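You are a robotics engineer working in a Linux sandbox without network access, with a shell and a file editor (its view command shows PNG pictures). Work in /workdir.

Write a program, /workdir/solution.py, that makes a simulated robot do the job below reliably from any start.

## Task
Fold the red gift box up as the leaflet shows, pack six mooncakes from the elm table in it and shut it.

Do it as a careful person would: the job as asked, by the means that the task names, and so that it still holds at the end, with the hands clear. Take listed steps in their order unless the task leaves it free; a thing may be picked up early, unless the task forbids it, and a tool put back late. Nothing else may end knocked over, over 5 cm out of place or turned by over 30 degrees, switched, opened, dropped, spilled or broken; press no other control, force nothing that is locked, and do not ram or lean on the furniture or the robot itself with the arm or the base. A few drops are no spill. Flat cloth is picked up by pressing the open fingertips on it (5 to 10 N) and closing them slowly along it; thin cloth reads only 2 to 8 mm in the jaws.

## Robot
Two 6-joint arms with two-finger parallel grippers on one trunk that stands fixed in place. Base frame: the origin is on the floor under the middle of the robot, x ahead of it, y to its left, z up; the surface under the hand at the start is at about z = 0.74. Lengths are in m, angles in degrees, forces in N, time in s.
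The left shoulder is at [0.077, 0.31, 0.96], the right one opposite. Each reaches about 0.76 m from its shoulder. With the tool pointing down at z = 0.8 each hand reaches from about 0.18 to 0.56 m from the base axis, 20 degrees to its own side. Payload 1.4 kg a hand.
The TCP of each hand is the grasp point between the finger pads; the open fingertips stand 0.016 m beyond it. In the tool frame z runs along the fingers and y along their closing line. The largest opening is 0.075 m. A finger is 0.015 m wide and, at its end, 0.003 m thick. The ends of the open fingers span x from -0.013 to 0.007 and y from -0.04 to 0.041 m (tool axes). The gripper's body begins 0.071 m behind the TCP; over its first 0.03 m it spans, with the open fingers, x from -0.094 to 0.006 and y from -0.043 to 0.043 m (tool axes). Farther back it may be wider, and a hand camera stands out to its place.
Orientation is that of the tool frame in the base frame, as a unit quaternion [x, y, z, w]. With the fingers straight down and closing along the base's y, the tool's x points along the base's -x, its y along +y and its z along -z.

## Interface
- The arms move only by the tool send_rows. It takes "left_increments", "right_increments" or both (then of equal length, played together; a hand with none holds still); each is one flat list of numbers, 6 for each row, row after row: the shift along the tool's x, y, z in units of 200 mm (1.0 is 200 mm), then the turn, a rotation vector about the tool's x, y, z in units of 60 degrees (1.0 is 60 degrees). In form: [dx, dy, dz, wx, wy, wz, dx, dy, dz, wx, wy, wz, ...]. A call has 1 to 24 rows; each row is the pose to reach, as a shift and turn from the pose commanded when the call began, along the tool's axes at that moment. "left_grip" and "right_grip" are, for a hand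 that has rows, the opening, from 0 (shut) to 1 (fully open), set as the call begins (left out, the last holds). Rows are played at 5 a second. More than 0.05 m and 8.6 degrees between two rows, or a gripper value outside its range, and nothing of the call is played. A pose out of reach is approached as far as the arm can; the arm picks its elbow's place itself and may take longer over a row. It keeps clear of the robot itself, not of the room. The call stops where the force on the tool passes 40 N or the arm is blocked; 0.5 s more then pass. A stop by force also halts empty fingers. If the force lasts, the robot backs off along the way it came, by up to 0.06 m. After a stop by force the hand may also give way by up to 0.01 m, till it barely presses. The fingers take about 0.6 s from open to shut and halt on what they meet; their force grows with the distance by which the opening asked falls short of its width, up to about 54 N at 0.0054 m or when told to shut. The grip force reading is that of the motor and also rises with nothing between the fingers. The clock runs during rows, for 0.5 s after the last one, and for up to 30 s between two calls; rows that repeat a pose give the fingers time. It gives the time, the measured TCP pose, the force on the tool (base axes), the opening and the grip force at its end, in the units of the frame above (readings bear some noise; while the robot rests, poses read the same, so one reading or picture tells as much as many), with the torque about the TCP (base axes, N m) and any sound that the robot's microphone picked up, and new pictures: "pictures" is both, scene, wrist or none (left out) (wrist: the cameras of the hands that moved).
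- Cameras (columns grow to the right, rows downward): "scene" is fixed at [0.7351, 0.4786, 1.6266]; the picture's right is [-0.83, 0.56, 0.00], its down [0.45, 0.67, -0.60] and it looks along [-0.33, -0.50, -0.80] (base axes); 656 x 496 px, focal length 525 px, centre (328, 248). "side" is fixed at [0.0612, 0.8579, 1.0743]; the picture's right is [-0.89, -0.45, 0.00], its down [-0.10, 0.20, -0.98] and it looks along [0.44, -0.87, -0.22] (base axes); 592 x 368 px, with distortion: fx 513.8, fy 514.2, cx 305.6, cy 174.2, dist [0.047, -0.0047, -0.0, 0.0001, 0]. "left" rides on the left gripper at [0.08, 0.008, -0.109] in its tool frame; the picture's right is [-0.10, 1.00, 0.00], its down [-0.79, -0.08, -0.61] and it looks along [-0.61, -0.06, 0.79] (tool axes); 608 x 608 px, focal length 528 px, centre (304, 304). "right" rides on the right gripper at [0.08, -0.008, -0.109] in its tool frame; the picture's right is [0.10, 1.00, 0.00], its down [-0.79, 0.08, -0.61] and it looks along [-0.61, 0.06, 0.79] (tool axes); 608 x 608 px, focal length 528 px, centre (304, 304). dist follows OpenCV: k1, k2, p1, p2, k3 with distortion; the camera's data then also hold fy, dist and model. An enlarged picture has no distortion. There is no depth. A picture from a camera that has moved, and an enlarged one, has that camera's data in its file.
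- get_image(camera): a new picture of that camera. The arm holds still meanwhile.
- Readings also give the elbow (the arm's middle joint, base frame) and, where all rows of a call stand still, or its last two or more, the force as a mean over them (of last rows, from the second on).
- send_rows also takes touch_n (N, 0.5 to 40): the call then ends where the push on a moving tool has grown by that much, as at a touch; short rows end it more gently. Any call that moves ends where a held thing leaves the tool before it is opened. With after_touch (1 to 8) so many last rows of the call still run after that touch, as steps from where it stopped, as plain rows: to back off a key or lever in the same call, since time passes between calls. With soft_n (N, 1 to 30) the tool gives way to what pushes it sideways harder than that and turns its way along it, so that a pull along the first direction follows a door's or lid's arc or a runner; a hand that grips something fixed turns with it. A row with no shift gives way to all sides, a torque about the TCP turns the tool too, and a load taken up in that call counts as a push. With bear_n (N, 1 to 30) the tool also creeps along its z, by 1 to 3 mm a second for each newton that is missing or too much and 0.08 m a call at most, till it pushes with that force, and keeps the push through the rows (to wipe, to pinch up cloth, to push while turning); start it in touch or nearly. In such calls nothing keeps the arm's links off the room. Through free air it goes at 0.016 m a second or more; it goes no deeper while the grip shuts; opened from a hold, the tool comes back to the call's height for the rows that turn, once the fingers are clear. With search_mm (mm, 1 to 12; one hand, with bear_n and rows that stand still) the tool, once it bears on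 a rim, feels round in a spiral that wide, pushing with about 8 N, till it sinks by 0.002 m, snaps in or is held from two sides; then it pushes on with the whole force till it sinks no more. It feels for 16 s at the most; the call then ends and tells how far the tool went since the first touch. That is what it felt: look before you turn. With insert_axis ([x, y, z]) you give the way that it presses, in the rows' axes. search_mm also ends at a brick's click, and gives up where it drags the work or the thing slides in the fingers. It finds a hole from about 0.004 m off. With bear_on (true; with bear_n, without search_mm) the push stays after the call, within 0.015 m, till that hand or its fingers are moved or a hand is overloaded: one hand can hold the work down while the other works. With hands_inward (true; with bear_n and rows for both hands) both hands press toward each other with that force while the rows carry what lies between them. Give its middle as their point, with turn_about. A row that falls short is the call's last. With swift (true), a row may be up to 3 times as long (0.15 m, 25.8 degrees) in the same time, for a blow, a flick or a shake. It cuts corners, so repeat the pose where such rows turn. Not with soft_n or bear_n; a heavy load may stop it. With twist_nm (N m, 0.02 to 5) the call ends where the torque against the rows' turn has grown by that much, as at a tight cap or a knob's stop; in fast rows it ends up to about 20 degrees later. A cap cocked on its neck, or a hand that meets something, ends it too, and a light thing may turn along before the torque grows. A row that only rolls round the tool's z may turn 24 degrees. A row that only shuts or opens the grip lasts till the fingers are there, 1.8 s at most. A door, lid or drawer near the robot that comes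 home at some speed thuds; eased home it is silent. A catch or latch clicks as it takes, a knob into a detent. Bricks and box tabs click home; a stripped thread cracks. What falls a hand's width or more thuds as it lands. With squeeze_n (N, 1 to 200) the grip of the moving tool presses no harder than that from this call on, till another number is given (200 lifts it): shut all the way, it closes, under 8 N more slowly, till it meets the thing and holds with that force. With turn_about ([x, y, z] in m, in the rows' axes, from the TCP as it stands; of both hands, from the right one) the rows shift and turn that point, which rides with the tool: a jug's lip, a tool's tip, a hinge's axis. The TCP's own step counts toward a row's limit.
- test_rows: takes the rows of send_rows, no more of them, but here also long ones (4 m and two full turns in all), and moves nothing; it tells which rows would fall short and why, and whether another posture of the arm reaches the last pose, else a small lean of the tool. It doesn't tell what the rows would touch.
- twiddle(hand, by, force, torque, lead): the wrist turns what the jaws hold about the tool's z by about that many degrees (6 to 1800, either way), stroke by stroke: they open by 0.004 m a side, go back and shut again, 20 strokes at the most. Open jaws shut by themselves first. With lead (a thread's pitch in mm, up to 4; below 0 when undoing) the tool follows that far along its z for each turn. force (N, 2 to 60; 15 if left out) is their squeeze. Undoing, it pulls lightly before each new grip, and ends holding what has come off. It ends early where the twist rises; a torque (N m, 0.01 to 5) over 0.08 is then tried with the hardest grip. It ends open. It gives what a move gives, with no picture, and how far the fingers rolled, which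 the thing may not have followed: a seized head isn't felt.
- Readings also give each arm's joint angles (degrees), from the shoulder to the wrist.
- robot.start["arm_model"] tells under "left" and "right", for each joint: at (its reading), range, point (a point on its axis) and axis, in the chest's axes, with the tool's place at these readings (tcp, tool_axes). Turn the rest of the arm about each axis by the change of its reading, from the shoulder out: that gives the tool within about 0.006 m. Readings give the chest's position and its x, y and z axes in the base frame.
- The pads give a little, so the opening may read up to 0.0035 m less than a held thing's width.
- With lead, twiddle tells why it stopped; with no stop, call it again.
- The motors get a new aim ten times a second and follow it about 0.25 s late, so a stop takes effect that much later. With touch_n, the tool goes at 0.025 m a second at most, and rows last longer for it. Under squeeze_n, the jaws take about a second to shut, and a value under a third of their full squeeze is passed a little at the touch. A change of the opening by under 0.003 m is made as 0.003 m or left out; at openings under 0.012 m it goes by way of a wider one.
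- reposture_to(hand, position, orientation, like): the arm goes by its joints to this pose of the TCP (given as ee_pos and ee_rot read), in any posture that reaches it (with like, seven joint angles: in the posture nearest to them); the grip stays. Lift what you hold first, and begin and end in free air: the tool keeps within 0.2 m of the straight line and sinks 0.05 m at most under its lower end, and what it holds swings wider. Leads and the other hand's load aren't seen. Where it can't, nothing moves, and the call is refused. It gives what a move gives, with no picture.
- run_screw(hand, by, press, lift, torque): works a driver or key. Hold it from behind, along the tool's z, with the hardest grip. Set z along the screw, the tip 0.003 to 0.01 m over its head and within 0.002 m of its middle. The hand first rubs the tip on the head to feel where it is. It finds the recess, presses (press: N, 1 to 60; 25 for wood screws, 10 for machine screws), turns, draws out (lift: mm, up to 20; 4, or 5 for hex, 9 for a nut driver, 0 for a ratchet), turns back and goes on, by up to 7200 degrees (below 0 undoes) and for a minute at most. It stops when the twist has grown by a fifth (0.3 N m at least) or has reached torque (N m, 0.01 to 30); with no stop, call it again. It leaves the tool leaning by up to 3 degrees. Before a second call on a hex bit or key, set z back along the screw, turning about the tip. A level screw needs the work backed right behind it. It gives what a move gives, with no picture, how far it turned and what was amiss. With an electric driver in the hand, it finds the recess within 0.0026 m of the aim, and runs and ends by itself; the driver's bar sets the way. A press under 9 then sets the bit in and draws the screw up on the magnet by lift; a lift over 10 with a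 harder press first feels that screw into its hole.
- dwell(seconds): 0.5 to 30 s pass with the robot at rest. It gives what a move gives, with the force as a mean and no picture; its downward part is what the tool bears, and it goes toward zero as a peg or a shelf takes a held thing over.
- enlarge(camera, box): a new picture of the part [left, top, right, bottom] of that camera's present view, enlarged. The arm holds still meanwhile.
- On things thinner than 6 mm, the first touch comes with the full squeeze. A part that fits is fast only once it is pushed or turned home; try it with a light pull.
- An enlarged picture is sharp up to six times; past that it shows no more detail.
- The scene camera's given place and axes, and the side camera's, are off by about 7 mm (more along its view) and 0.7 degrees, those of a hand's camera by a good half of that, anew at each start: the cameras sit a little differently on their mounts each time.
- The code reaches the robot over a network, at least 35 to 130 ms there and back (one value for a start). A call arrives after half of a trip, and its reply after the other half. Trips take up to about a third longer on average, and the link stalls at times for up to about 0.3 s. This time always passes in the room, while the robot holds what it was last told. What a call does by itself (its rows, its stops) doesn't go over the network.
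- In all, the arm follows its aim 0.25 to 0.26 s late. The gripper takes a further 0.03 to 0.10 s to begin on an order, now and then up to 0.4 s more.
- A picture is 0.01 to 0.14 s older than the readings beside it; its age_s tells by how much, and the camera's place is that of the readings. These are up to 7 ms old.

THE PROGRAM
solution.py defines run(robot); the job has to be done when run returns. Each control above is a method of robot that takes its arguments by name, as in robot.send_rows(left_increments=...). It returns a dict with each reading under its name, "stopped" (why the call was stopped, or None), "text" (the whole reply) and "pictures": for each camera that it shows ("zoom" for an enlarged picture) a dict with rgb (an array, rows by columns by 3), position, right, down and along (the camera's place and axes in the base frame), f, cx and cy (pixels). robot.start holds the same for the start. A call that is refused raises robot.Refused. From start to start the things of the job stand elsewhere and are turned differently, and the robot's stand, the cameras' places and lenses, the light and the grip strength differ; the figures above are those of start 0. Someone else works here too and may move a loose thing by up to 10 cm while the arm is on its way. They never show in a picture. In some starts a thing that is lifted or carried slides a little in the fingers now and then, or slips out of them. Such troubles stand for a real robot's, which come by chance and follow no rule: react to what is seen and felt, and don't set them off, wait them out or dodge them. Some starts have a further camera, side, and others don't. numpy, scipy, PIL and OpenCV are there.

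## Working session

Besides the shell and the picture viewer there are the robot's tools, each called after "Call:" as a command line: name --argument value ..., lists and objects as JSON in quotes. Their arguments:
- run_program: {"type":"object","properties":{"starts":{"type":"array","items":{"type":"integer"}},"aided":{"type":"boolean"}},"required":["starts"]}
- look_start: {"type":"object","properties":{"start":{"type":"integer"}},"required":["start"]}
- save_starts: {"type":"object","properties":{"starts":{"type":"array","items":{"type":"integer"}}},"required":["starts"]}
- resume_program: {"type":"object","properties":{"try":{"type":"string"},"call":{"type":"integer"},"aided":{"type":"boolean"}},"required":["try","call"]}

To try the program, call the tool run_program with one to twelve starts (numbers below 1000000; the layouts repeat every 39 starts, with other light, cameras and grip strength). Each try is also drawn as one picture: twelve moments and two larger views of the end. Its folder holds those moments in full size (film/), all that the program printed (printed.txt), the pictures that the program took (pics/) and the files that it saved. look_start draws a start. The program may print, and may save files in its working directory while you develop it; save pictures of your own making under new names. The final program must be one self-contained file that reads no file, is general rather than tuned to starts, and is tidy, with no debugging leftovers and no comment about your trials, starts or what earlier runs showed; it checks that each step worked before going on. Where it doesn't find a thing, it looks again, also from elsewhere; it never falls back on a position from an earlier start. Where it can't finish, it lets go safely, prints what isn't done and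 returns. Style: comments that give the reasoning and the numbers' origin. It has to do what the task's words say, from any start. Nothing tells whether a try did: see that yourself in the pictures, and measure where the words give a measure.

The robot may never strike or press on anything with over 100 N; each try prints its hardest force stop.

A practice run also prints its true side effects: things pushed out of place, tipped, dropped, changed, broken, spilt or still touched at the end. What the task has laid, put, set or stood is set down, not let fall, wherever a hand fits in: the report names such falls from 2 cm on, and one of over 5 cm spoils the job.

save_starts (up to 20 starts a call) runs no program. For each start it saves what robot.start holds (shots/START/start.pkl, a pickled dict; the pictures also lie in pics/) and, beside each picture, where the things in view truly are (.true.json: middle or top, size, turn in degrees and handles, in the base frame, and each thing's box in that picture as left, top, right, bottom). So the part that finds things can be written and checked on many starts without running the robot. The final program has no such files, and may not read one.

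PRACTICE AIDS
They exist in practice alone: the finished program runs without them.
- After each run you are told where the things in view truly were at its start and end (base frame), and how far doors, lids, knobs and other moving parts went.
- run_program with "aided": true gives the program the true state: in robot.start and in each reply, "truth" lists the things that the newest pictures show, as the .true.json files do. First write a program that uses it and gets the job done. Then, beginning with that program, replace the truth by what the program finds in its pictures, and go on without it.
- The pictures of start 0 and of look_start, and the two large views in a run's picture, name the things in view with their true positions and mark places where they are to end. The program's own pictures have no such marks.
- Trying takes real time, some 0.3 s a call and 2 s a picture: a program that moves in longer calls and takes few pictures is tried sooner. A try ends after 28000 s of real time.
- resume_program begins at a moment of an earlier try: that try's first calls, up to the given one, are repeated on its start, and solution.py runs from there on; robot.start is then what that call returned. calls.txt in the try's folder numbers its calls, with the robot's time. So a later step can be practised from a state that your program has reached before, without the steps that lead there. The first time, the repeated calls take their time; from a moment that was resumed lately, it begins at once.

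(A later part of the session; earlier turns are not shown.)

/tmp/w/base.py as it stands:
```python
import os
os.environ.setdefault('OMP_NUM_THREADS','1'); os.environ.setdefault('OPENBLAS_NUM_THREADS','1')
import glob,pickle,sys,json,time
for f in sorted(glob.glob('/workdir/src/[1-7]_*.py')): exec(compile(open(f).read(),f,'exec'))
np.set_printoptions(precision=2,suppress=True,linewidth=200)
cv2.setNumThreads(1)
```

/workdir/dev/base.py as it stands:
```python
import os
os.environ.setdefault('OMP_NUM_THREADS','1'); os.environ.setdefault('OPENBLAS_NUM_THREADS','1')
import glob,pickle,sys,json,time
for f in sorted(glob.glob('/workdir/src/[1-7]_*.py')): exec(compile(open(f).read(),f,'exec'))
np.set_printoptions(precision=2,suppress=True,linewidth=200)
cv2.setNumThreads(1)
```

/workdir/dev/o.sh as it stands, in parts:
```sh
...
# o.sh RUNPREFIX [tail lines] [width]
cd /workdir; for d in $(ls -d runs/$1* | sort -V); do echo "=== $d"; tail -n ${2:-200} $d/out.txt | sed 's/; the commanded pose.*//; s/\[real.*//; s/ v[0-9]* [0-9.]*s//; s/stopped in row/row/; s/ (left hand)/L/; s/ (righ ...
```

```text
('side', -1): the left jaws don't hold what they should
cake 1: the left jaws don't hold what they should
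cake 5: no way is free
cake 5: no way is free
cake 5: the left jaws don't hold what they should
Not done: cake 5 doesn't work out.

start 75: the program ran to its end; ended at 1139 s after 582 calls; force stops 0; side effects: none; picture: runs/095_start75/film.png
truly, at the start (base frame, m): red gift box middle [0.538, 0.086, 0.741], turned -164.0 degrees; mooncake middle [0.457, -0.246, 0.753], turned -43.0 degrees; red gift box inside top [0.539, 0.085, 0.743], turned -164.0 degrees; mooncake middle [0.55, -0.263, 0.753], turned -21.0 degrees; mooncake middle [0.681, -0.25, 0.753], turned 10.0 degrees; mooncake middle [0.542, 0.345, 0.753], turned -34.0 degrees; mooncake middle [0.663, 0.298, 0.753], turned 11.0 degrees; mooncake middle [0.44, 0.291, 0.753], turned -55.0 degrees; wide green plug middle [0.422, 0.609, 0.744], turned -107.0 degrees; red gift box right back ear middle [0.451, -0.036, 0.741], turned to 0.0 degrees (shut 90.0, open 0.0); green lead middle [0.443, 0.495, 0.742]; small green plug middle [0.464, 0.607, 0.744], turned 88.0 degrees; red gift box right side middle [0.426, 0.055, 0.741], turned to 0.0 degrees (shut 90.0, open 0.0); red gift box right lid wing middle [0.486, -0.123, 0.741], turned to 0.0 degrees (shut 90.0, open 0.0); wide yellow plug middle [0.502, 0.609, 0.744], turned -21.0 degrees; yellow lead middle [0.523, 0.495, 0.742]
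truly, at the end (base frame, m): red gift box middle [0.437, 0.117, 0.741], turned 170.0 degrees; mooncake middle [0.377, 0.093, 0.756], turned -2.0 degrees; red gift box inside top [0.436, 0.115, 0.743], turned 170.0 degrees; mooncake middle [0.489, 0.07, 0.756], turned -179.0 degrees; mooncake middle [0.505, 0.118, 0.756], turned -51.0 degrees; mooncake middle [0.43, 0.073, 0.756], turned -57.0 degrees; mooncake middle [0.441, 0.137, 0.756], turned 6.0 degrees; mooncake middle [0.387, 0.151, 0.756], turned 39.0 degrees; red gift box lid flap middle [0.425, 0.056, 0.909], turned to 83.1 degrees (shut 90.0, open 0.0); red gift box lid middle [0.42, 0.029, 0.841], turned to 49.0 degrees (shut 90.0, open 0.0); red gift box right front ear middle [0.379, 0.2, 0.762], turned to 89.5 degrees (shut 90.0, open 0.0); red gift box right lid wing middle [0.331, 0.061, 0.842], turned to 84.9 degrees (shut 90.0, open 0.0); red gift box right side middle [0.341, 0.135, 0.762], turned to 88.8 degrees (shut 90.0, open 0.0); red gift box wall top middle [0.449, 0.187, 0.783], turned to 84.6 degrees (shut 90.0, open 0.0); red gift box left lid wing middle [0.515, 0.028, 0.842], turned to 86.1 degrees (shut 90.0, open 0.0); red gift box front wall middle [0.45, 0.19, 0.762], turned to 89.3 degrees (shut 90.0, open 0.0)
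truly, parts that move: red gift box right back ear turns from 90 (shut) to 0 (open) degrees: 0 at the start, -21.5 to 146.7 on the way, 89.2 at the end; red gift box right side turns from 90 (shut) to 0 (open) degrees: 0 at the start, 0 to 145.2 on the way, 88.8 at the end; red gift box right lid wing turns from 90 (shut) to 0 (open) degrees: 0 at the start, 0 to 143 on the way, 84.9 at the end; red gift box right front ear turns from 90 (shut) to 0 (open) degrees: 0 at the start, -21 to 147.1 on the way, 89.5 at the end; red gift box inner wall turns from 90 (shut) to 0 (open) degrees: 0 at the start, 0 to 108.2 on the way, 94.4 at the end; red gift box wall top turns from 90 (shut) to 0 (open) degrees: -0 at the start, -0.1 to 105.6 on the way, 84.6 at the end; red gift box lid turns from 90 (shut) to 0 (open) degrees: 0 at the start, -0.3 to 87 on the way, 49 at the end; red gift box front wall turns from 90 (shut) to 0 (open) degrees: -0 at the start, -0 to 90.8 on the way, 89.3 at the end
cake 5: what was held has left the jaws
ShutLid: the box isn't where it was
ShutLid: the box isn't where it was
ShutLid: the box isn't where it was
Not done: ShutLid doesn't work out.

start 47: the program ran to its end; ended at 777 s after 434 calls; force stops 0; side effects: none; picture: runs/095_start47/film.png
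truly, at the start (base frame, m): red gift box middle [0.482, 0.062, 0.741], turned 169.0 degrees; mooncake middle [0.742, -0.255, 0.753], turned -6.0 degrees; red gift box inside top [0.482, 0.06, 0.743], turned 169.0 degrees; mooncake middle [0.55, -0.263, 0.753], turned -21.0 degrees; mooncake middle [0.468, -0.255, 0.753], turned -67.0 degrees; mooncake middle [0.717, 0.33, 0.753], turned -18.0 degrees; mooncake middle [0.561, 0.317, 0.753], turned -76.0 degrees; mooncake middle [0.447, 0.293, 0.753], turned -110.0 degrees; red gift box right lid wing middle [0.342, -0.102, 0.741], turned to 0.0 degrees (shut 90.0, open 0.0); red gift box lid flap middle [0.432, -0.203, 0.741], turned to 0.0 degrees (shut 90.0, open 0.0); red gift box lid middle [0.448, -0.119, 0.741], turned to 0.0 degrees (shut 90.0, open 0.0); red gift box right back ear middle [0.35, -0.009, 0.741], turned to 0.0 degrees (shut 90.0, open 0.0); red gift box back wall middle [0.464, -0.031, 0.741], turned to -0.0 degrees (shut 90.0, open 0.0); red gift box left lid wing middle [0.553, -0.142, 0.741], turned to 0.0 degrees (shut 90.0, open 0.0); red gift box right side middle [0.367, 0.083, 0.741], turned to 0.0 degrees (shut 90.0, open 0.0); red gift box left back ear middle [0.579, -0.053, 0.741], turned to 0.0 degrees (shut 90.0, open 0.0)
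truly, at the end (base frame, m): red gift box middle [0.422, 0.032, 0.742], turned 157.0 degrees; mooncake middle [0.742, -0.255, 0.753], turned -6.0 degrees; red gift box inside top [0.421, 0.03, 0.743], turned 157.0 degrees; mooncake middle [0.55, -0.263, 0.753], turned -21.0 degrees; mooncake middle [0.47, -0.268, 0.753], turned -68.0 degrees; mooncake middle [0.717, 0.33, 0.753], turned -18.0 degrees; mooncake middle [0.561, 0.317, 0.753], turned -76.0 degrees; mooncake middle [0.449, 0.298, 0.753], turned -110.0 degrees; red gift box lid flap middle [0.316, -0.216, 0.742], turned to 1.0 degrees (shut 90.0, open 0.0); red gift box lid middle [0.35, -0.138, 0.741], turned to 0.0 degrees (shut 90.0, open 0.0); red gift box right lid wing middle [0.25, -0.098, 0.742], turned to 0.0 degrees (shut 90.0, open 0.0); red gift box right front ear middle [0.384, 0.127, 0.764], turned to 86.3 degrees (shut 90.0, open 0.0); red gift box left lid wing middle [0.447, -0.183, 0.742], turned to 1.2 degrees (shut 90.0, open 0.0); red gift box right back ear middle [0.324, -0.006, 0.763], turned to 83.8 degrees (shut 90.0, open 0.0); red gift box back wall middle [0.385, -0.056, 0.742], turned to -0.0 degrees (shut 90.0, open 0.0); red gift box right side middle [0.332, 0.07, 0.762], turned to 86.0 degrees (shut 90.0, open 0.0)
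truly, parts that move: red gift box right lid wing turns from 90 (shut) to 0 (open) degrees: 0 at the start, 0 to 0 on the way, 0 at the end; red gift box lid flap turns from 90 (shut) to 0 (open) degrees: 0 at the start, 0 to 1 on the way, 1 at the end; red gift box lid turns from 90 (shut) to 0 (open) degrees: 0 at the start, -0.6 to 2.8 on the way, 0 at the end; red gift box right back ear turns from 90 (shut) to 0 (open) degrees: 0 at the start, -19.6 to 146.9 on the way, 83.8 at the end; red gift box back wall turns from 90 (shut) to 0 (open) degrees: -0 at the start, -1.5 to 14.7 on the way, -0 at the end; red gift box left lid wing turns from 90 (shut) to 0 (open) degrees: 0 at the start, 0 to 7.2 on the way, 1.2 at the end; red gift box right side turns from 90 (shut) to 0 (open) degrees: 0 at the start, -0.1 to 144.6 on the way, 86 at the end; red gift box left back ear turns from 90 (shut) to 0 (open) degrees: 0 at the start, -44.9 to 146.4 on the way, 83 at the end
('side', -1): the left jaws don't hold what they should
('side', -1): the left jaws don't hold what they should
RollFront: stopped in row 3 (right hand): the arm was blocked; the commanded pose is now the measured one
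RollFront: stopped in row 4 (right hand): the arm was blocked (hand on something outside); the commanded pose is now the measured one
Not done: RollFront doesn't work out.

start 54: the program ran to its end; ended at 1038 s after 568 calls; force stops 0; side effects: none; picture: runs/095_start54/film.png
truly, at the start (base frame, m): red gift box middle [0.428, -0.104, 0.741], turned 146.0 degrees; mooncake middle [0.549, -0.405, 0.753], turned -3.0 degrees; red gift box inside top [0.427, -0.105, 0.743], turned 146.0 degrees; mooncake middle [0.561, 0.12, 0.753], turned 3.0 degrees; mooncake middle [0.344, 0.158, 0.753], turned -73.0 degrees; mooncake middle [0.478, 0.172, 0.753], turned -51.0 degrees; mooncake middle [0.52, -0.331, 0.753], turned -2.0 degrees; mooncake middle [0.426, -0.438, 0.753], turned -82.0 degrees; red gift box lid middle [0.325, -0.257, 0.741], turned to -0.0 degrees (shut 90.0, open 0.0); red gift box back wall middle [0.375, -0.183, 0.741], turned to -0.0 degrees (shut 90.0, open 0.0); red gift box right lid wing middle [0.234, -0.199, 0.741], turned to 0.0 degrees (shut 90.0, open 0.0); red gift box right side middle [0.331, -0.039, 0.741], turned to 0.0 degrees (shut 90.0, open 0.0); red gift box right front ear middle [0.385, 0.041, 0.741], turned to 0.0 degrees (shut 90.0, open 0.0); red gift box right back ear middle [0.279, -0.117, 0.741], turned to 0.0 degrees (shut 90.0, open 0.0); red gift box lid flap middle [0.278, -0.327, 0.741], turned to 0.0 degrees (shut 90.0, open 0.0); red gift box left lid wing middle [0.413, -0.319, 0.741], turned to 0.0 degrees (shut 90.0, open 0.0)
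truly, at the end (base frame, m): red gift box middle [0.453, 0.082, 0.741], turned 171.0 degrees; mooncake middle [0.523, 0.068, 0.756], turned -27.0 degrees; red gift box inside top [0.453, 0.081, 0.743], turned 171.0 degrees; mooncake middle [0.516, 0.115, 0.756], turned 160.0 degrees; mooncake middle [0.463, 0.075, 0.756], turned 21.0 degrees; mooncake middle [0.463, 0.123, 0.756], turned 38.0 degrees; mooncake middle [0.391, 0.086, 0.756], turned 65.0 degrees; mooncake middle [0.404, 0.132, 0.756], turned 47.0 degrees; red gift box lid flap middle [0.438, -0.021, 0.92], turned to 58.2 degrees (shut 90.0, open 0.0); red gift box right lid wing middle [0.347, 0.003, 0.846], turned to 85.3 degrees (shut 90.0, open 0.0); red gift box lid middle [0.437, -0.025, 0.841], turned to 33.9 degrees (shut 90.0, open 0.0); red gift box left lid wing middle [0.531, -0.025, 0.846], turned to 85.9 degrees (shut 90.0, open 0.0); red gift box right front ear middle [0.393, 0.163, 0.762], turned to 89.5 degrees (shut 90.0, open 0.0); red gift box right side middle [0.357, 0.097, 0.762], turned to 89.3 degrees (shut 90.0, open 0.0); red gift box right back ear middle [0.37, 0.022, 0.762], turned to 87.2 degrees (shut 90.0, open 0.0); red gift box back wall middle [0.44, -0.004, 0.757], turned to 49.4 degrees (shut 90.0, open 0.0)
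truly, parts that move: red gift box lid turns from 90 (shut) to 0 (open) degrees: -0 at the start, -0.1 to 67.5 on the way, 33.9 at the end; red gift box back wall turns from 90 (shut) to 0 (open) degrees: -0 at the start, -1.6 to 90.7 on the way, 49.4 at the end; red gift box right lid wing turns from 90 (shut) to 0 (open) degrees: 0 at the start, 0 to 143.8 on the way, 85.3 at the end; red gift box right side turns from 90 (shut) to 0 (open) degrees: 0 at the start, 0 to 145.5 on the way, 89.3 at the end; red gift box right front ear turns from 90 (shut) to 0 (open) degrees: 0 at the start, -21.7 to 146.8 on the way, 89.5 at the end; red gift box right back ear turns from 90 (shut) to 0 (open) degrees: 0 at the start, -22.2 to 146.8 on the way, 87.2 at the end; red gift box lid flap turns from 90 (shut) to 0 (open) degrees: 0 at the start, 0 to 121.5 on the way, 58.2 at the end; red gift box left lid wing turns from 90 (shut) to 0 (open) degrees: 0 at the start, 0 to 144.6 on the way, 85.9 at the end
ShutLid: a pose is out of reach
cake 4: no way is free
cake 4: no way is free
cake 4: no way is free
cake 4: no way is free
Not done: cake 4 doesn't work out.

start 60: the program ran to its end; ended at 1108 s after 542 calls; force stops 0; side effects: none; picture: runs/095_start60/film.png
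truly, at the start (base frame, m): red gift box middle [0.465, 0.026, 0.741], turned -153.0 degrees; mooncake middle [0.443, -0.299, 0.753], turned -53.0 degrees; red gift box inside top [0.466, 0.024, 0.743], turned -153.0 degrees; mooncake middle [0.336, 0.249, 0.753], turned -53.0 degrees; mooncake middle [0.607, -0.345, 0.753], turned -12.0 degrees; mooncake middle [0.605, 0.217, 0.753], turned 26.0 degrees; mooncake middle [0.435, 0.288, 0.753], turned -25.0 degrees; mooncake middle [0.344, -0.302, 0.753], turned -48.0 degrees; red gift box right front ear middle [0.317, 0.06, 0.741], turned to 0.0 degrees (shut 90.0, open 0.0); red gift box inner wall middle [0.401, 0.153, 0.741], turned to 0.0 degrees (shut 90.0, open 0.0); red gift box wall top middle [0.412, 0.132, 0.741], turned to -0.0 degrees (shut 90.0, open 0.0); red gift box front wall middle [0.422, 0.11, 0.741], turned to -0.0 degrees (shut 90.0, open 0.0); red gift box right side middle [0.36, -0.027, 0.741], turned to 0.0 degrees (shut 90.0, open 0.0); red gift box right back ear middle [0.402, -0.111, 0.741], turned to 0.0 degrees (shut 90.0, open 0.0); red gift box right lid wing middle [0.452, -0.19, 0.741], turned to 0.0 degrees (shut 90.0, open 0.0); red gift box left front ear middle [0.526, 0.164, 0.741], turned to 0.0 degrees (shut 90.0, open 0.0)
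truly, at the end (base frame, m): red gift box middle [0.415, 0.178, 0.741], turned -174.0 degrees; mooncake middle [0.357, 0.182, 0.756], turned 63.0 degrees; red gift box inside top [0.415, 0.176, 0.743], turned -174.0 degrees; mooncake middle [0.489, 0.153, 0.756], turned 12.0 degrees; mooncake middle [0.474, 0.198, 0.756], turned -127.0 degrees; mooncake middle [0.423, 0.127, 0.756], turned -144.0 degrees; mooncake middle [0.413, 0.184, 0.756], turned 48.0 degrees; mooncake middle [0.362, 0.124, 0.756], turned -9.0 degrees; red gift box right front ear middle [0.337, 0.241, 0.762], turned to 89.5 degrees (shut 90.0, open 0.0); red gift box wall top middle [0.408, 0.249, 0.782], turned to 90.9 degrees (shut 90.0, open 0.0); red gift box front wall middle [0.408, 0.252, 0.762], turned to 89.3 degrees (shut 90.0, open 0.0); red gift box inner wall middle [0.408, 0.245, 0.762], turned to 88.1 degrees (shut 90.0, open 0.0); red gift box lid flap middle [0.432, 0.011, 0.885], turned to 65.3 degrees (shut 90.0, open 0.0); red gift box right side middle [0.319, 0.168, 0.762], turned to 89.1 degrees (shut 90.0, open 0.0); red gift box right lid wing middle [0.332, 0.034, 0.821], turned to 69.7 degrees (shut 90.0, open 0.0); green lead middle [0.393, 0.445, 0.742]
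truly, parts that move: red gift box right front ear turns from 90 (shut) to 0 (open) degrees: 0 at the start, -19.6 to 146.5 on the way, 89.5 at the end; red gift box inner wall turns from 90 (shut) to 0 (open) degrees: 0 at the start, -0.2 to 100.7 on the way, 88.1 at the end; red gift box wall top turns from 90 (shut) to 0 (open) degrees: -0 at the start, -0 to 109.9 on the way, 90.9 at the end; red gift box front wall turns from 90 (shut) to 0 (open) degrees: -0 at the start, -0.1 to 90.6 on the way, 89.3 at the end; red gift box right side turns from 90 (shut) to 0 (open) degrees: 0 at the start, 0 to 144.7 on the way, 89.1 at the end; red gift box right back ear turns from 90 (shut) to 0 (open) degrees: 0 at the start, -20 to 146.4 on the way, 84.7 at the end; red gift box right lid wing turns from 90 (shut) to 0 (open) degrees: 0 at the start, 0 to 143.3 on the way, 69.7 at the end; red gift box left front ear turns from 90 (shut) to 0 (open) degrees: 0 at the start, -29.6 to 146.9 on the way, 89.5 at the end
('wing', 1): row 2 (row 2: the arm would meet the other arm; short by 0.016 m and 0.0 degrees)
('wing', 1): no way is free
('wing', 1): no way is free
('wing', 1): no way is free
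('wing', 1): no way is free
Not done: ('wing', 1) doesn't work out.
```

```bash
cd /workdir; cat dev/o.sh dev/seg.sh; for s in 42 66 51 75; do echo "=== $s"; grep -n "^c6@" runs/095_start$s/out.txt | tail -1 | cut -d: -f1 | xargs -I{} tail -n +{} runs/095_start$s/out.txt | sed 's/fr89 ri[0-9]* in[0-9]* //; s/sN8[0-9] sF8[0-9] feN[0-9]* feF[0-9]* //' | cut -c1-230; done
```

```text
#!/bin/bash
# o.sh RUNPREFIX [tail lines] [width]
cd /workdir; for d in $(ls -d runs/$1* | sort -V); do echo "=== $d"; tail -n ${2:-200} $d/out.txt | sed 's/; the commanded pose.*//; s/\[real.*//; s/ v[0-9]* [0-9.]*s//; s/stopped in row/row/; s/ (left hand)/L/; s/ (right hand)/R/; s/the held thing left the tool/slip/; s/VISION FAIL/VF/; s/  */ /g' | cut -c1-${3:-170}; done
#!/bin/bash
# seg.sh RUN FROMCALL TOCALL : calls.log part
awk -v a=$2 -v b=$3 '$1 ~ /^[0-9]+$/ {on=($1>=a && $1<=b)} on && !/get_image|enlarge|   call/' /workdir/runs/$1/calls.log | sed 's/; the commanded pose.*//; s/\[real.*//; s/stopped in row/row/; s/ (left hand)/L/; s/ (right hand)/R/; s/the held thing left the tool/slip/; s/\.\( \|\]\)/\1/g; s/\[ */[/g; s/  */ /g' | cut -c1-${4:-170}
=== 42
c6@436 0.74 right (18, 105) (18, 225) [ 470. -386.]->[363.  86.] [real 1156 cpu 58]
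  look@450 t=880 v3 0.7s B(0.417,0.058,171) ba11 li16 fl70 sN89 sF90 feN90 feF90 beN87 beF82 wN85 wF86 | err(8,2,-0.3) ri-5  cakes 0+6
ShutLid@450 0.32 left (35, -1) (0, 1)  [real 1193 cpu 63]
   call 456 stopped in row 4 (left hand): the held thing left the tool; the commanded pose is now the measured one  
   call 461 stopped in row 6 (left hand): the held thing left the tool; the commanded pose is now the measured one  
  look@476 t=939 v3 1.2s B(0.420,0.062,170) ba82 li46 fl70 sN89 sF90 feN90 feF90 beN89 beF89 wN85 wF86 | err(7,1,-0.5) ri-5 STALE? ba=51 VISION FAIL cakes 1+6
ShutLid@476 0.41 left (35, -1) (20, 1)  [real 1306 cpu 69]
  TROUBLE@480 the box isn't where it was in ['do:2074', 'g:2617', 'g:2601']
  look@488 t=962 v3 1.2s B(0.421,0.067,172) ba82 li44 fl70 beN89 beF89 wN85 wF86 | err(7,1,-0.5) ri-11 STALE? ba=47 VISION FAIL cakes 0+6
ShutLid@488 0.38 left (35, -1) (20, 1)  [real 1338 cpu 74]
  TROUBLE@492 the box isn't where it was in ['do:2074', 'g:2617', 'g:2601']
  look@498 t=982 v3 1.3s B(0.423,0.073,173) ba82 li43 fl70 beN89 beF89 wN85 wF86 | err(7,1,-0.1) ri-11 STALE? ba=45 VISION FAIL cakes 0+6
ShutLid@498 0.32 left (35, -1) (20, 1)  [real 1363 cpu 80]
   call 504 stopped in row 9 (left hand): the held thing left the tool; the commanded pose is now the measured one  
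  look@523 t=1044 v3 3.0s B(0.433,0.132,176) li9 fl68 beN87 beF87 wN85 wF84 | err(7,1,-0.6) ri-12 in+12  cakes 0+6
ShutLid@523 0.26 left (35, -1) (0, 1)  [real 1461 cpu 86]
  TROUBLE@527 the box isn't where it was in ['do:2074', 'g:2617', 'g:2601']
  look@535 t=1065 v3 1.1s B(0.435,0.134,177) li14 fl68 beN87 beF87 wN85 wF84 | err(7,1,0.3) ri-12 in+12  cakes 0+6
END
[sim 1065 calls 535 real 1484 cpu 87 rss 434]
=== 66
c6@458 0.80 right (18, 120) (18, 225) [ 382. -333.]->[362.  85.] [real 1173 cpu 69]
  look@472 t=890 v3 1.1s B(0.417,0.056,171) ba11 li14 fl70 beN86 beF82 wN85 wF86 | err(1,2,0.2)   cakes 0+6
ShutLid@472 0.44 left (35, -1) (0, 1)  [real 1208 cpu 73]
  TROUBLE@476 the box isn't where it was in ['do:2074', 'g:2617', 'g:2601']
  look@484 t=909 v3 1.2s B(0.419,0.060,172) ba11 li13 fl70 beN86 beF82 wN85 wF86 | err(2,2,0.4) ri-8 in+8  cakes 0+6
ShutLid@484 0.41 left (35, -1) (0, 1)  [real 1237 cpu 77]
   call 495 stopped in row 6 (left hand): the held thing left the tool; the commanded pose is now the measured one  
  look@510 t=968 v3 1.2s B(0.419,0.061,173) ba87 li91 fl88 beN89 beF89 wN87 wF86 | err(2,2,-0.1) ri-8 wN+4 in+8 li+14 VISION FAIL cakes 0+6
PressLid@510 1.04 left (0, 240)   [real 1340 cpu 79]
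  look@519 t=987 v3 0.7s B(0.419,0.062,173) ba87 li94 fl86 sN90 sF89 feN90 feF90 beN89 beF89 wN87 wF87 | err(2,2,-0.1) ri-8 wN-8 in+8 fl-45 VISION FAIL cakes 0+6
END
[sim 987 calls 519 real 1362 cpu 79 rss 433]
=== 51
c6@638 0.50 right (18, 195) (18, 225) [ 552. -273.]->[395. 118.] [real 1577 cpu 88]
   call 649  ['row 4 (row 4: the arm would meet the other arm; short by 0.029 m and 3.0 degrees)'] 
  look@649 t=1182 v0 0.2s B(0.451,0.091,171) ba18 li18 fl71 beN87 beF83 wN85 wF86 | err(10,6,-0.6)  VISION FAIL cakes 1+6
Carry@649 0.89 left ('front', -0.04, 20, -1)  -> (0.42,0.09,180) [real 1604 cpu 91]
   call 650  ['row 1 (row 1: the arm would meet the other arm; short by 0.039 m and 5.0 degrees)'] 
  TROUBLE@650 row 1 (row 1: the arm would meet the other arm; short by 0.039 m and 5.0 degrees) in ['do:2188', 'approach:1464', 'travel:1243']
  look@656 t=1192 v3 0.6s B(0.450,0.090,172) ba18 li18 fl71 beN87 beF83 wN85 wF86 | err(12,7,-0.4)   cakes 1+6
Carry@656 1.04 left ('front', 0, 0, -1)  -> (0.42,0.09,180) [real 1616 cpu 94]
  look@667 t=1208 v3 1.6s B(0.424,0.095,181) ba18 li17 fl71 beN87 beF83 wN85 wF86 | err(12,4,-0.2)   cakes 1+6
ShutLid@667 0.23 left (0, -1) (-35, 1)  [real 1642 cpu 97]
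   call 672 stopped in row 2 (left hand): the held thing left the tool; the commanded pose is now the measured one  
   call 678 stopped in row 5 (left hand): the held thing left the tool; the commanded pose is now the measured one  
   call 687 stopped in row 3 (left hand): the held thing left the tool; the commanded pose is now the measured one  
   call 690 stopped in row 6 (left hand): the held thing left the tool; the commanded pose is now the measured one  
  look@695 t=1266 v3 3.3s B(0.417,0.146,181) ba80 li36 fl73 beN94 beF96 wN84 wF84 | err(12,5,-0.4) ri-5 in+5 STALE? ba=50 VISION FAIL cakes 1+6
ShutLid@695 0.19 left (0, -1) (-35, 1)  [real 1760 cpu 104]
  TROUBLE@699 the box isn't where it was in ['do:2074', 'g:2617', 'g:2601']
  look@705 t=1286 v3 1.2s B(0.416,0.151,180) ba80 li32 fl73 beN87 beF96 wN84 wF84 | err(12,5,0.1) ri-9 in+9 STALE? ba=41 VISION FAIL cakes 2+6
ShutLid@705 0.18 left (0, -1) (-35, 1)  [real 1785 cpu 108]
  TROUBLE@709 the box isn't where it was in ['do:2074', 'g:2617', 'g:2601']
  look@715 t=1303 v3 1.2s B(0.417,0.150,180) ba80 li31 fl72 beN87 beF96 wN84 wF84 | err(11,6,0.1) ri-9 in+9 STALE? ba=39 VISION FAIL cakes 2+6
ShutLid@715 0.18 left (0, -1) (-35, 1)  [real 1805 cpu 112]
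  TROUBLE@719 the box isn't where it was in ['do:2074', 'g:2617', 'g:2601']
  look@725 t=1320 v3 1.1s B(0.417,0.150,180) ba80 li31 fl72 beN87 beF96 wN84 wF84 | err(11,6,0.2) fl-6 ri-9 li+4 in+9 STALE? ba=36 VISION FAIL cakes 2+6
Carry@725 0.56 left ('front', 0.04, 35, -1)  -> (0.44,0.14,171) [real 1826 cpu 116]
  look@736 t=1337 v3 1.2s B(0.431,0.137,171) ba40 li31 fl72 beN87 beF96 wN84 wF84 | err(10,9,-0.7) ri-7 in+7  cakes 2+6
ShutLid@736 0.10 left (35, -1) (0, 1)  [real 1857 cpu 128]
   call 746 stopped in row 6 (left hand): the held thing left the tool; the commanded pose is now the measured one  
  look@761 t=1400 v3 0.7s B(0.433,0.141,172) ba86 li87 fl90 beN89 beF89 wN87 wF86 | err(10,8,-1.1) wN-9 fl-19 ri-7 in+7 VISION FAIL cakes 2+6
PressLid@761 1.04 left (0, 90)   [real 1955 cpu 129]
  look@770 t=1416 v3 0.7s B(0.432,0.141,172) ba86 li95 fl84 sN90 sF89 feN90 feF90 beN90 beF89 wN87 wF87 | err(10,8,-0.9) wN-7 ri-7 beN+12 in+7 STALE? fl=67 VISION FAIL cakes 2+6
END
[sim 1416 calls 770 real 1976 cpu 130 rss 433]
=== 75
c6@484 0.76 right (8, 225) (8, 210) [ 535. -237.]->[363.  86.] [real 1281 cpu 70]
  look@498 t=965 v3 1.1s B(0.417,0.057,171) ba12 li16 fl70 beN87 beF83 wN85 wF86 | err(14,2,-0.1)   cakes 0+6
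ShutLid@498 0.16 left (35, -1) (20, 1)  [real 1310 cpu 74]
   call 509 stopped in row 8 (left hand): the held thing left the tool; the commanded pose is now the measured one  
   call 513 stopped in row 9 (left hand): the held thing left the tool; the commanded pose is now the measured one  
  look@525 t=1026 v3 3.0s B(0.422,0.110,169) ba80 li36 fl83 beN100 beF100 wN84 wF84 | err(14,2,0.1) ri-4 STALE? ba=49 beF=87 VISION FAIL cakes 0+6
ShutLid@525 0.26 left (35, -1) (20, 1)  [real 1421 cpu 81]
  TROUBLE@529 the box isn't where it was in ['do:2074', 'g:2617', 'g:2601']
  look@535 t=1045 v3 1.2s B(0.422,0.110,169) ba47 li36 fl83 beN100 beF100 wN84 wF84 | err(14,3,0.5) ri-4  cakes 0+6
ShutLid@535 0.27 left (35, -1) (20, 1)  [real 1445 cpu 86]
   call 545 stopped in row 6 (left hand): the held thing left the tool; the commanded pose is now the measured one  
  look@560 t=1102 v3 1.1s B(0.422,0.117,170) ba80 li49 fl83 beN89 beF89 wN85 wF86 | err(14,2,-0.3) ri-4 in+5 STALE? ba=51 VISION FAIL cakes 0+6
ShutLid@560 0.14 left (0, -1) (-20, -1)  [real 1557 cpu 90]
  TROUBLE@564 the box isn't where it was in ['do:2074', 'g:2617', 'g:2601']
  look@572 t=1122 v3 1.1s B(0.423,0.117,170) ba80 li49 fl83 beN89 beF89 wN85 wF86 | err(14,3,0.6) ri-5 STALE? ba=52 VISION FAIL cakes 0+6
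ShutLid@572 0.13 left (35, -1) (0, 1)  [real 1582 cpu 94]
  TROUBLE@576 the box isn't where it was in ['do:2074', 'g:2617', 'g:2601']
  look@582 t=1139 v3 1.1s B(0.423,0.117,170) ba80 li49 fl83 beN89 beF89 wN85 wF86 | err(14,3,-0.3) ri-5 STALE? ba=52 VISION FAIL cakes 0+6
END
[sim 1139 calls 582 real 1601 cpu 95 rss 433]
```

```bash
cd /workdir; dev/seg.sh 095_start42 450 480 190; echo; dev/seg.sh 095_start66 472 519 190; echo;  dev/seg.sh 095_start75 498 525 190
```

```text
## look@450 t=880 v3 0.7s B(0.417,0.058,171) fr89 ri85 in94 ba11 li16 fl70 sN89 sF90 feN90 feF90 beN87 beF82 wN85 wF86 | err(8,2,-0.3) ri-5 cakes 0+6
## ShutLid@450 0.32 left (35, -1) (0, 1) 
451 887 l[11] [-1 -81 81] w19 F[0 -1 0] r[11] [1 282 66] w0 F[1 -0 1] B(-8,-2,0) 
## glance ('left',) err(7,2,-0.3) ri-5 in+5 (np.float64(64.64839557573579), np.float64(67.95244429203504))
453 890 l[11] [8 -73 29] w19 F[-1 0 8] B(-7,-2,0) 
## glance ('right',) err(7,2,-0.3) ri-5 in+5 (np.float64(24.674919665175672), np.float64(26.692474813901008))
455 892 r[4] [-2 225 41] w0 F[-2 0 -1] B(-7,-2,0) 
456 893 l[24] [4 -71 33] w19 F[0 1 0] r[24] [-2 206 58] w0 F[-0 0 -1] B(-8,-0,-1) row 4L: slip
457 899 l[24] [8 -68 29] w20 F[-0 -6 10] r[24] [-3 63 55] w0 F[2 9 4] B(-8,-1,-1) ba91 li43 beF95 beN95 
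458 904 dwell {'seconds': 4} fr89 ri85 in94 ba91 li43 feN90 beN102 beF102
459 909 l[23] [7 -71 28] w20 F[-1 -0 9] r[23] [0 8 89] w0 F[0 1 4] B(-8,-1,-1) li55 
460 913 dwell {'seconds': 4} fr89 ri85 in94 ba91 li55 fl70 feN90 feF90
461 915 l[16] [4 -100 43] w19 F[-2 -1 -1] B(-7,-12,0) li51 row 6L: slip
462 918 l[11] [2 -106 147] w19 F[-3 0 0] r[11] [-0 10 87] w0 F[0 1 2] B(-7,-12,0) beF90 beN90 
463 919 l[3] [1 -57 152] w70 F[1 -0 1] B(-7,-12,0) 
464 921 l[8] [3 -54 78] w70 F[-1 -0 2] B(-7,-12,0) li72 
465 924 r[9] [1 103 29] w0 F[-0 1 1] B(-7,-12,0) 
466 925 r[2] [-0 73 31] w0 F[0 1 2] B(-7,-12,0) 
467 927 l[6] [4 -32 71] w70 F[0 -1 2] r[6] [-1 73 31] w0 F[-0 1 1] B(-9,-7,-1) ba85 li80 
468 929 l[8] [4 -24 72] w71 F[0 -9 5] r[8] [-1 72 32] w0 F[0 7 1] B(-8,-6,0) fl79 
469 930 l[4] [3 -26 68] w71 F[2 -7 10] r[4] [-1 72 32] w0 F[1 6 1] B(-8,-6,0) 
470 932 l[4] [-0 -29 64] w71 F[6 -8 17] r[4] [-1 72 32] w0 F[1 7 1] B(-8,-6,0) fl81 
471 934 l[8] [-2 -35 63] w71 F[4 -0 11] r[8] [-1 74 30] w0 F[-0 -1 -0] B(-9,-6,0) 
472 936 l[6] [1 -55 103] w70 F[1 -0 -1] r[6] [1 122 86] w0 F[-1 -0 -1] B(-9,-6,0) fl70 li67 ba82 
473 939 l[11] [188 -162 241] w75 F[1 -0 0] r[11] [103 329 239] w75 F[0 -0 0] B(-8,-6,0) li46 
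## look@476 t=939 v3 1.2s B(0.420,0.062,170) fr89 ri85 in94 ba82 li46 fl70 sN89 sF90 feN90 feF90 beN89 beF89 wN85 wF86 | err(7,1,-0.5) ri-5 STALE? ba=51 VISION FAIL cakes 1+6
## ShutLid@476 0.41 left (35, -1) (20, 1) 
477 949 l[12] [1 -84 81] w19 F[0 1 -0] r[12] [3 -8 199] w0 F[-2 -2 -0] B(0,0,0) 
## glance ('left',) err(2,1,-0.5) in+5 (np.float64(46.453189902723075), np.float64(81.98092696286662))
479 953 l[11] [4 -75 27] w20 F[0 -1 9] B(-2,-5,1) ri91 in88 
## glance ('right',) err(2,5,-0.5) ri-6 in+11 the box isn't where it was (np.float64(0.0), np.float64(12.57042023212049))
## TROUBLE@480 the box isn't where it was in ['do:2074', 'g:2617', 'g:2601']

## look@472 t=890 v3 1.1s B(0.417,0.056,171) fr89 ri78 in101 ba11 li14 fl70 sN88 sF88 feN90 feF90 beN86 beF82 wN85 wF86 | err(1,2,0.2) cakes 0+6
## ShutLid@472 0.44 left (35, -1) (0, 1) 
473 897 l[11] [2 -81 82] w19 F[-0 0 1] r[11] [1 282 60] w0 F[3 -2 1] B(-1,-2,-0) 
## glance ('left',) err(2,3,0.2) (np.float64(60.01969118617461), np.float64(62.667034573938466))
475 900 l[11] [5 -74 29] w20 F[1 -2 11] B(-2,-5,1) ri85 in94 li11 
## glance ('right',) err(2,5,-0.8) ri-5 in+5 the box isn't where it was (np.float64(6.093905707340165), np.float64(54.81349459261244))
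## TROUBLE@476 the box isn't where it was in ['do:2074', 'g:2617', 'g:2601']
477 902 r[3] [0 281 60] w24 F[1 -0 -0] B(-4,-7,1) ri88 in91 li13 
478 903 r[4] [7 320 90] w24 F[-2 -2 -1] B(-4,-7,1) 
479 905 l[5] [5 -76 26] w29 F[1 0 1] B(-4,-7,1) 
480 906 l[4] [38 -106 64] w29 F[-1 1 -2] B(-4,-7,1) 
481 909 l[11] [184 -166 242] w75 F[-0 -0 -1] r[11] [103 332 241] w75 F[-0 -0 -0] B(-4,-7,1) 
## look@484 t=909 v3 1.2s B(0.419,0.060,172) fr89 ri88 in91 ba11 li13 fl70 sN89 sF89 feN90 feF90 beN86 beF82 wN85 wF86 | err(2,2,0.4) ri-8 in+8 cakes 0+6
## ShutLid@484 0.41 left (35, -1) (0, 1) 
485 918 l[11] [-0 -85 84] w19 F[1 0 1] r[11] [2 286 48] w0 F[0 -1 0] B(-2,-2,-0) 
## glance ('left',) err(2,3,0.4) ri-8 in+8 (np.float64(58.342312784206186), np.float64(61.19094232762099))
487 921 l[11] [3 -73 29] w19 F[1 -0 8] B(-2,-3,-0) 
## glance ('right',) err(3,4,0.9) ri-8 in+8 (np.float64(54.52373932751121), np.float64(58.5535005450905))
489 922 r[3] [-1 226 33] w0 F[-1 1 -1] B(-3,-4,-1) 
490 928 l[24] [3 -71 30] w20 F[0 -5 7] r[24] [-1 76 55] w0 F[1 3 1] B(-3,-4,-1) ba82 li23 beF89 
491 929 l[3] [3 -71 30] w19 F[-0 -6 8] r[3] [-6 71 47] w0 F[-2 9 4] B(-3,-4,-1) ba91 li21 beF91 
492 933 dwell {'seconds': 4} fr89 ri88 in91 ba91 li21 feN90 feF90 beF93
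493 938 l[23] [2 -72 29] w20 F[-1 -2 6] r[23] [2 9 88] w0 F[2 0 2] B(-3,-4,-1) li56 
494 943 dwell {'seconds': 4} fr89 ri88 in91 ba91 li56 fl70 feN90 feF90
495 945 l[16] [1 -102 45] w19 F[0 1 -1] B(-2,-11,-1) li53 row 6L: slip
496 947 l[11] [1 -106 148] w19 F[3 -2 -1] r[11] [1 10 87] w0 F[0 -1 2] B(-2,-11,-1) beN90 
497 949 l[3] [1 -56 152] w69 F[0 -1 -1] B(-2,-11,-1) 
498 951 l[8] [2 -54 78] w69 F[-0 -0 3] B(-2,-11,-1) li72 
499 953 r[9] [-1 101 31] w0 F[0 1 1] B(-2,-11,-1) 
500 954 r[2] [1 75 29] w0 F[0 1 -0] B(-2,-11,-1) 
501 956 l[6] [3 -32 69] w69 F[4 -3 3] r[6] [1 75 29] w0 F[1 0 1] B(-2,-6,-1) ba85 li81 beF89 
502 958 l[8] [3 -23 72] w70 F[0 -10 4] r[8] [1 73 30] w0 F[1 7 1] B(-2,-6,-1) li79 fl91 
503 959 l[4] [4 -26 62] w70 F[0 -9 7] r[4] [1 73 30] w0 F[-0 7 -0] B(-3,-5,-1) li84 
504 961 l[4] [4 -27 49] w70 F[-1 -10 6] r[4] [1 73 29] w0 F[2 9 3] B(-3,-5,0) li91 
505 963 l[8] [3 -32 48] w70 F[-1 -0 3] r[8] [1 75 27] w0 F[0 1 -0] B(-3,-5,0) fl88 
506 965 l[6] [2 -56 102] w69 F[-0 1 -0] r[6] [2 122 83] w0 F[-2 -1 -0] B(-3,-5,0) 
507 968 l[11] [178 -171 241] w74 F[-1 1 -0] r[11] [118 324 237] w74 F[-1 -1 1] B(-3,-5,0) 
## look@510 t=968 v3 1.2s B(0.419,0.061,173) fr89 ri88 in91 ba87 li91 fl88 sN89 sF89 feN90 feF90 beN89 beF89 wN87 wF86 | err(2,2,-0.1) ri-8 wN+4 in+8 li+14 VISION FAIL cakes 0+6
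## PressLid@510 1.04 left (0, 240) 
511 973 l[17] [3 -42 107] w0 F[2 -0 -0] B(0,0,0) 
## glance ('left',) err(1,0,-0.1) (np.float64(51.846859332648464), np.float64(54.01208548782317))
513 976 l[13] [-3 -44 39] w0 F[-2 0 9] B(-1,-0,0) fl86 li94 
514 981 dwell {'seconds': 4} fr89 ri88 in91 li94 fl86 feN90 feF90 wF87
515 983 l[5] [-0 -43 98] w0 F[1 0 -1] B(-1,-0,0) 
516 987 l[17] [179 -166 238] w75 F[-0 1 0] B(-1,-0,0) sN90 
## look@519 t=987 v3 0.7s B(0.419,0.062,173) fr89 ri88 in91 ba87 li94 fl86 sN90 sF89 feN90 feF90 beN89 beF89 wN87 wF87 | err(2,2,-0.1) ri-8 wN-8 in+8 fl-45 VISION FAIL cakes 0+6
## END
## [sim 987 calls 519 real 1362 cpu 79 rss 433]

## look@498 t=965 v3 1.1s B(0.417,0.057,171) fr89 ri78 in101 ba12 li16 fl70 sN88 sF88 feN90 feF90 beN87 beF83 wN85 wF86 | err(14,2,-0.1) cakes 0+6
## ShutLid@498 0.16 left (35, -1) (20, 1) 
499 972 l[12] [-1 -83 82] w20 F[0 1 0] r[12] [0 282 68] w0 F[1 -1 -0] B(-14,-2,0) 
## glance ('left',) err(15,3,-0.2) (np.float64(63.88664907898354), np.float64(65.9988670264355))
501 976 l[11] [10 -72 25] w21 F[-1 -0 8] B(-16,-5,1) ri84 in95 fl70 li12 
## glance ('right',) err(16,5,-1.2) ri-4 in+4 (np.float64(45.646551323681095), np.float64(98.34084367482393))
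503 977 r[4] [-1 224 45] w0 F[-3 1 -1] B(-16,-5,1) li15 
504 983 l[24] [10 -69 26] w21 F[-2 -4 6] r[24] [-2 74 48] w0 F[3 5 2] B(-16,-5,1) ba87 li22 beF89 beN89 
505 984 l[2] [10 -69 26] w21 F[-0 -5 8] r[2] [-5 69 50] w0 F[2 9 3] B(-16,-5,1) ba91 li25 beF91 
506 988 dwell {'seconds': 4} fr89 ri84 in95 ba91 li25 feN90 feF90 beF94
507 994 l[24] [10 -71 25] w21 F[-0 -0 9] r[24] [-2 9 92] w0 F[2 2 2] B(-16,-5,1) li53 
508 998 dwell {'seconds': 4} fr89 ri84 in95 li53 fl70 feN90 feF90 wF86
509 1000 l[16] [1 -127 52] w19 F[1 1 -1] B(-14,-38,1) li43 ba86 row 8L: slip
510 1003 l[9] [1 -107 147] w19 F[1 -1 -1] r[9] [-2 11 83] w0 F[-2 0 1] B(-14,-38,1) ba88 beF89 
511 1004 l[3] [2 -57 150] w69 F[1 -1 -1] B(-14,-38,1) li45 
512 1006 l[8] [-4 -46 102] w70 F[7 -3 13] B(-15,-37,0) fl73 li65 ba73 
513 1009 r[9] [-2 106 30] w0 F[0 1 -1] B(-17,-37,0) fl76 li61 row 9L: slip
514 1011 l[2] [-13 -42 101] w70 F[5 -2 11] r[2] [-1 105 29] w0 F[0 0 -0] B(-24,-34,0) li65 
515 1012 r[2] [0 74 31] w0 F[0 -0 3] B(-24,-34,0) 
516 1014 l[6] [-13 -17 87] w69 F[-0 -1 6] r[6] [1 73 32] w0 F[2 1 -0] B(-24,-34,0) fl118 ba70 beF88 
517 1016 l[8] [-11 4 84] w70 F[-2 -5 7] r[8] [1 62 35] w0 F[-2 3 -1] B(-24,-33,0) ba63 fl131 beN87 wN85 
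518 1017 l[4] [-11 8 85] w70 F[-0 -3 13] r[4] [1 62 35] w0 F[-2 2 -0] B(-24,-33,0) fl139 beN89 
519 1019 l[4] [-10 11 87] w69 F[5 -5 20] r[4] [1 61 35] w0 F[0 1 -0] B(-24,-33,0) ba66 fl146 beN93 beF93 
520 1021 l[8] [-13 -7 82] w69 F[5 3 15] r[8] [2 71 33] w0 F[1 -0 1] B(-24,-33,0) ba69 fl136 beN100 beF100 wF84 
521 1023 l[6] [2 -53 100] w69 F[-1 1 -1] r[6] [2 118 89] w0 F[-1 -1 -1] B(-11,-55,-2) fl84 li49 ba80 
522 1026 l[12] [186 -167 239] w75 F[0 1 1] r[12] [58 248 239] w75 F[-2 -1 0] B(-10,-55,-2) li36 
## look@525 t=1026 v3 3.0s B(0.422,0.110,169) fr89 ri84 in95 ba80 li36 fl83 sN89 sF89 feN90 feF90 beN100 beF100 wN84 wF84 | err(14,2,0.1) ri-4 STALE? ba=49 beF=87 VISION FAIL cakes 0+6
## ShutLid@525 0.26 left (35, -1) (20, 1) 
```

```bash
cd /workdir; cat dev/replay.py; ls runs/095_start42 runs/095_start42/pics | head -30; ls runs/095_start42/rec | tail -22
```

```text
exec(open('/workdir/dev/base.py').read())
def sn(n): return n if isinstance(n,str) else ''.join(w[0] for w in n[0].split())+'NF'[n[1]<0]
AB={n:(n[:2] if isinstance(n,str) else sn(n)) for n in CREASES}
def fs(f): return ' '.join('%s%.0f'%(AB[n],f[n]) for n in CREASES if abs(f.get(n,0))>1.5)
def load(path):
    d=pickle.load(open(path,'rb')); start=d['start']; chest=pose(np.transpose(start["chest axes"]),start["chest position"])
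    ch={s:Chain(start['arm_model'][s],chest) for s in SIDES}; views=[]
    for r in d['views']:
        hands={s:Hand(s,ch[s],start) for s in SIDES}
        for s in SIDES: vars(hands[s]).update(r['hands'][s])
        v=View(dict(r['picture'],rgb=cv2.imdecode(r['png'],1)),hands,r['name']); v.raw=r; views.append(v)
    def belief(k):
        b=Belief(); b.x,b.P=(a.copy() for a in d[k]); return b
    room=Room(); vars(room).update(d['room'])
    return d,views,belief('before'),belief('after'),room
def draw(b,v,scale=1,room=None,crop=False):
    img=cv2.resize(v.rgb[...,::-1],None,fx=scale,fy=scale); cam=b.camera(v)[0]
    m=cv2.resize(v.free,None,fx=scale,fy=scale,interpolation=cv2.INTER_NEAREST)==0; img[m]=(img[m]*.7+np.array([60,0,0])).astype(np.uint8)
    _,pts,tg,shown=card_edges(cam[:3,3],b.motions(),slice(None))
    val,w=v.agreement(apply(inverse(cam),pts),tg@cam[:3,:3],.003)
    for p,s,a,ww in zip(v.project(cam,pts),shown,val,w):
        if s and ww>0 and abs(p).max()<2000: cv2.circle(img,tuple(((p+.5)*scale-.5).round().astype(int).tolist()),2,(0,255,0) if a>.4 else (255,255,0),-1)
    if room:
        for c in room.all_cakes(b.box):
            p=v.project(cam,c)
            if abs(p).max()<2000: cv2.drawMarker(img,tuple((p*scale).astype(int).tolist()),(255,0,255),cv2.MARKER_CROSS,14,2)
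    return img
def sheet(imgs,name,cols=3,size=600):
    imgs=[cv2.resize(i,None,fx=size/max(i.shape[:2]),fy=size/max(i.shape[:2]),interpolation=cv2.INTER_AREA) for i in imgs]
    imgs=[np.pad(i,((0,size-i.shape[0]),(0,size-i.shape[1]),(0,0))) for i in imgs]; imgs+=[0*imgs[0]]*(-len(imgs)%cols)
    cv2.imwrite('/workdir/view/'+name,np.vstack([np.hstack(imgs[k:k+cols]) for k in range(0,len(imgs),cols)]))
def find(run,n): return glob.glob('/workdir/runs/%s/rec/%04d_*'%(run,int(n)))[0]
if __name__=='__main__':
    imgs=[]
    for n in sys.argv[2:]:
        d,views,b0,b1,room=load(find(sys.argv[1],n)); print(n,d['task'],'before',fs(b0.folds),'\n after',fs(b1.folds),'\n truth',fs(views[-1].raw['truth']['now']))
        for v in views:
            x=b1.x.copy(),b1.P.copy(); b1.admit(v); b1.x,b1.P=x
            imgs.append(draw(b1,v,1,room))
    sheet(imgs,'a.png',min(3,len(imgs)))
runs/095_start42:
calls.log
calls.txt
cp
film
film.png
out.txt
pics
printed.txt
rec
solution.py

runs/095_start42/pics:
000_left.json
000_left.png
000_right.json
000_right.png
000_scene.json
000_scene.png
000_side.json
000_side.png
002_scene.json
002_scene.png
003_left.json
003_left.png
004_right.json
004_right.png
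005_zoom.json
005_zoom.png
007_left.json
0403_look.pkl
0411_glance.pkl
0418_look.pkl
0425_glance.pkl
0436_look.pkl
0443_glance.pkl
0450_look.pkl
0452_glance.pkl
0454_glance.pkl
0476_look.pkl
0478_glance.pkl
0480_glance.pkl
0488_look.pkl
0490_glance.pkl
0492_glance.pkl
0498_look.pkl
0500_glance.pkl
0502_glance.pkl
0523_look.pkl
0525_glance.pkl
0527_glance.pkl
0535_look.pkl
```

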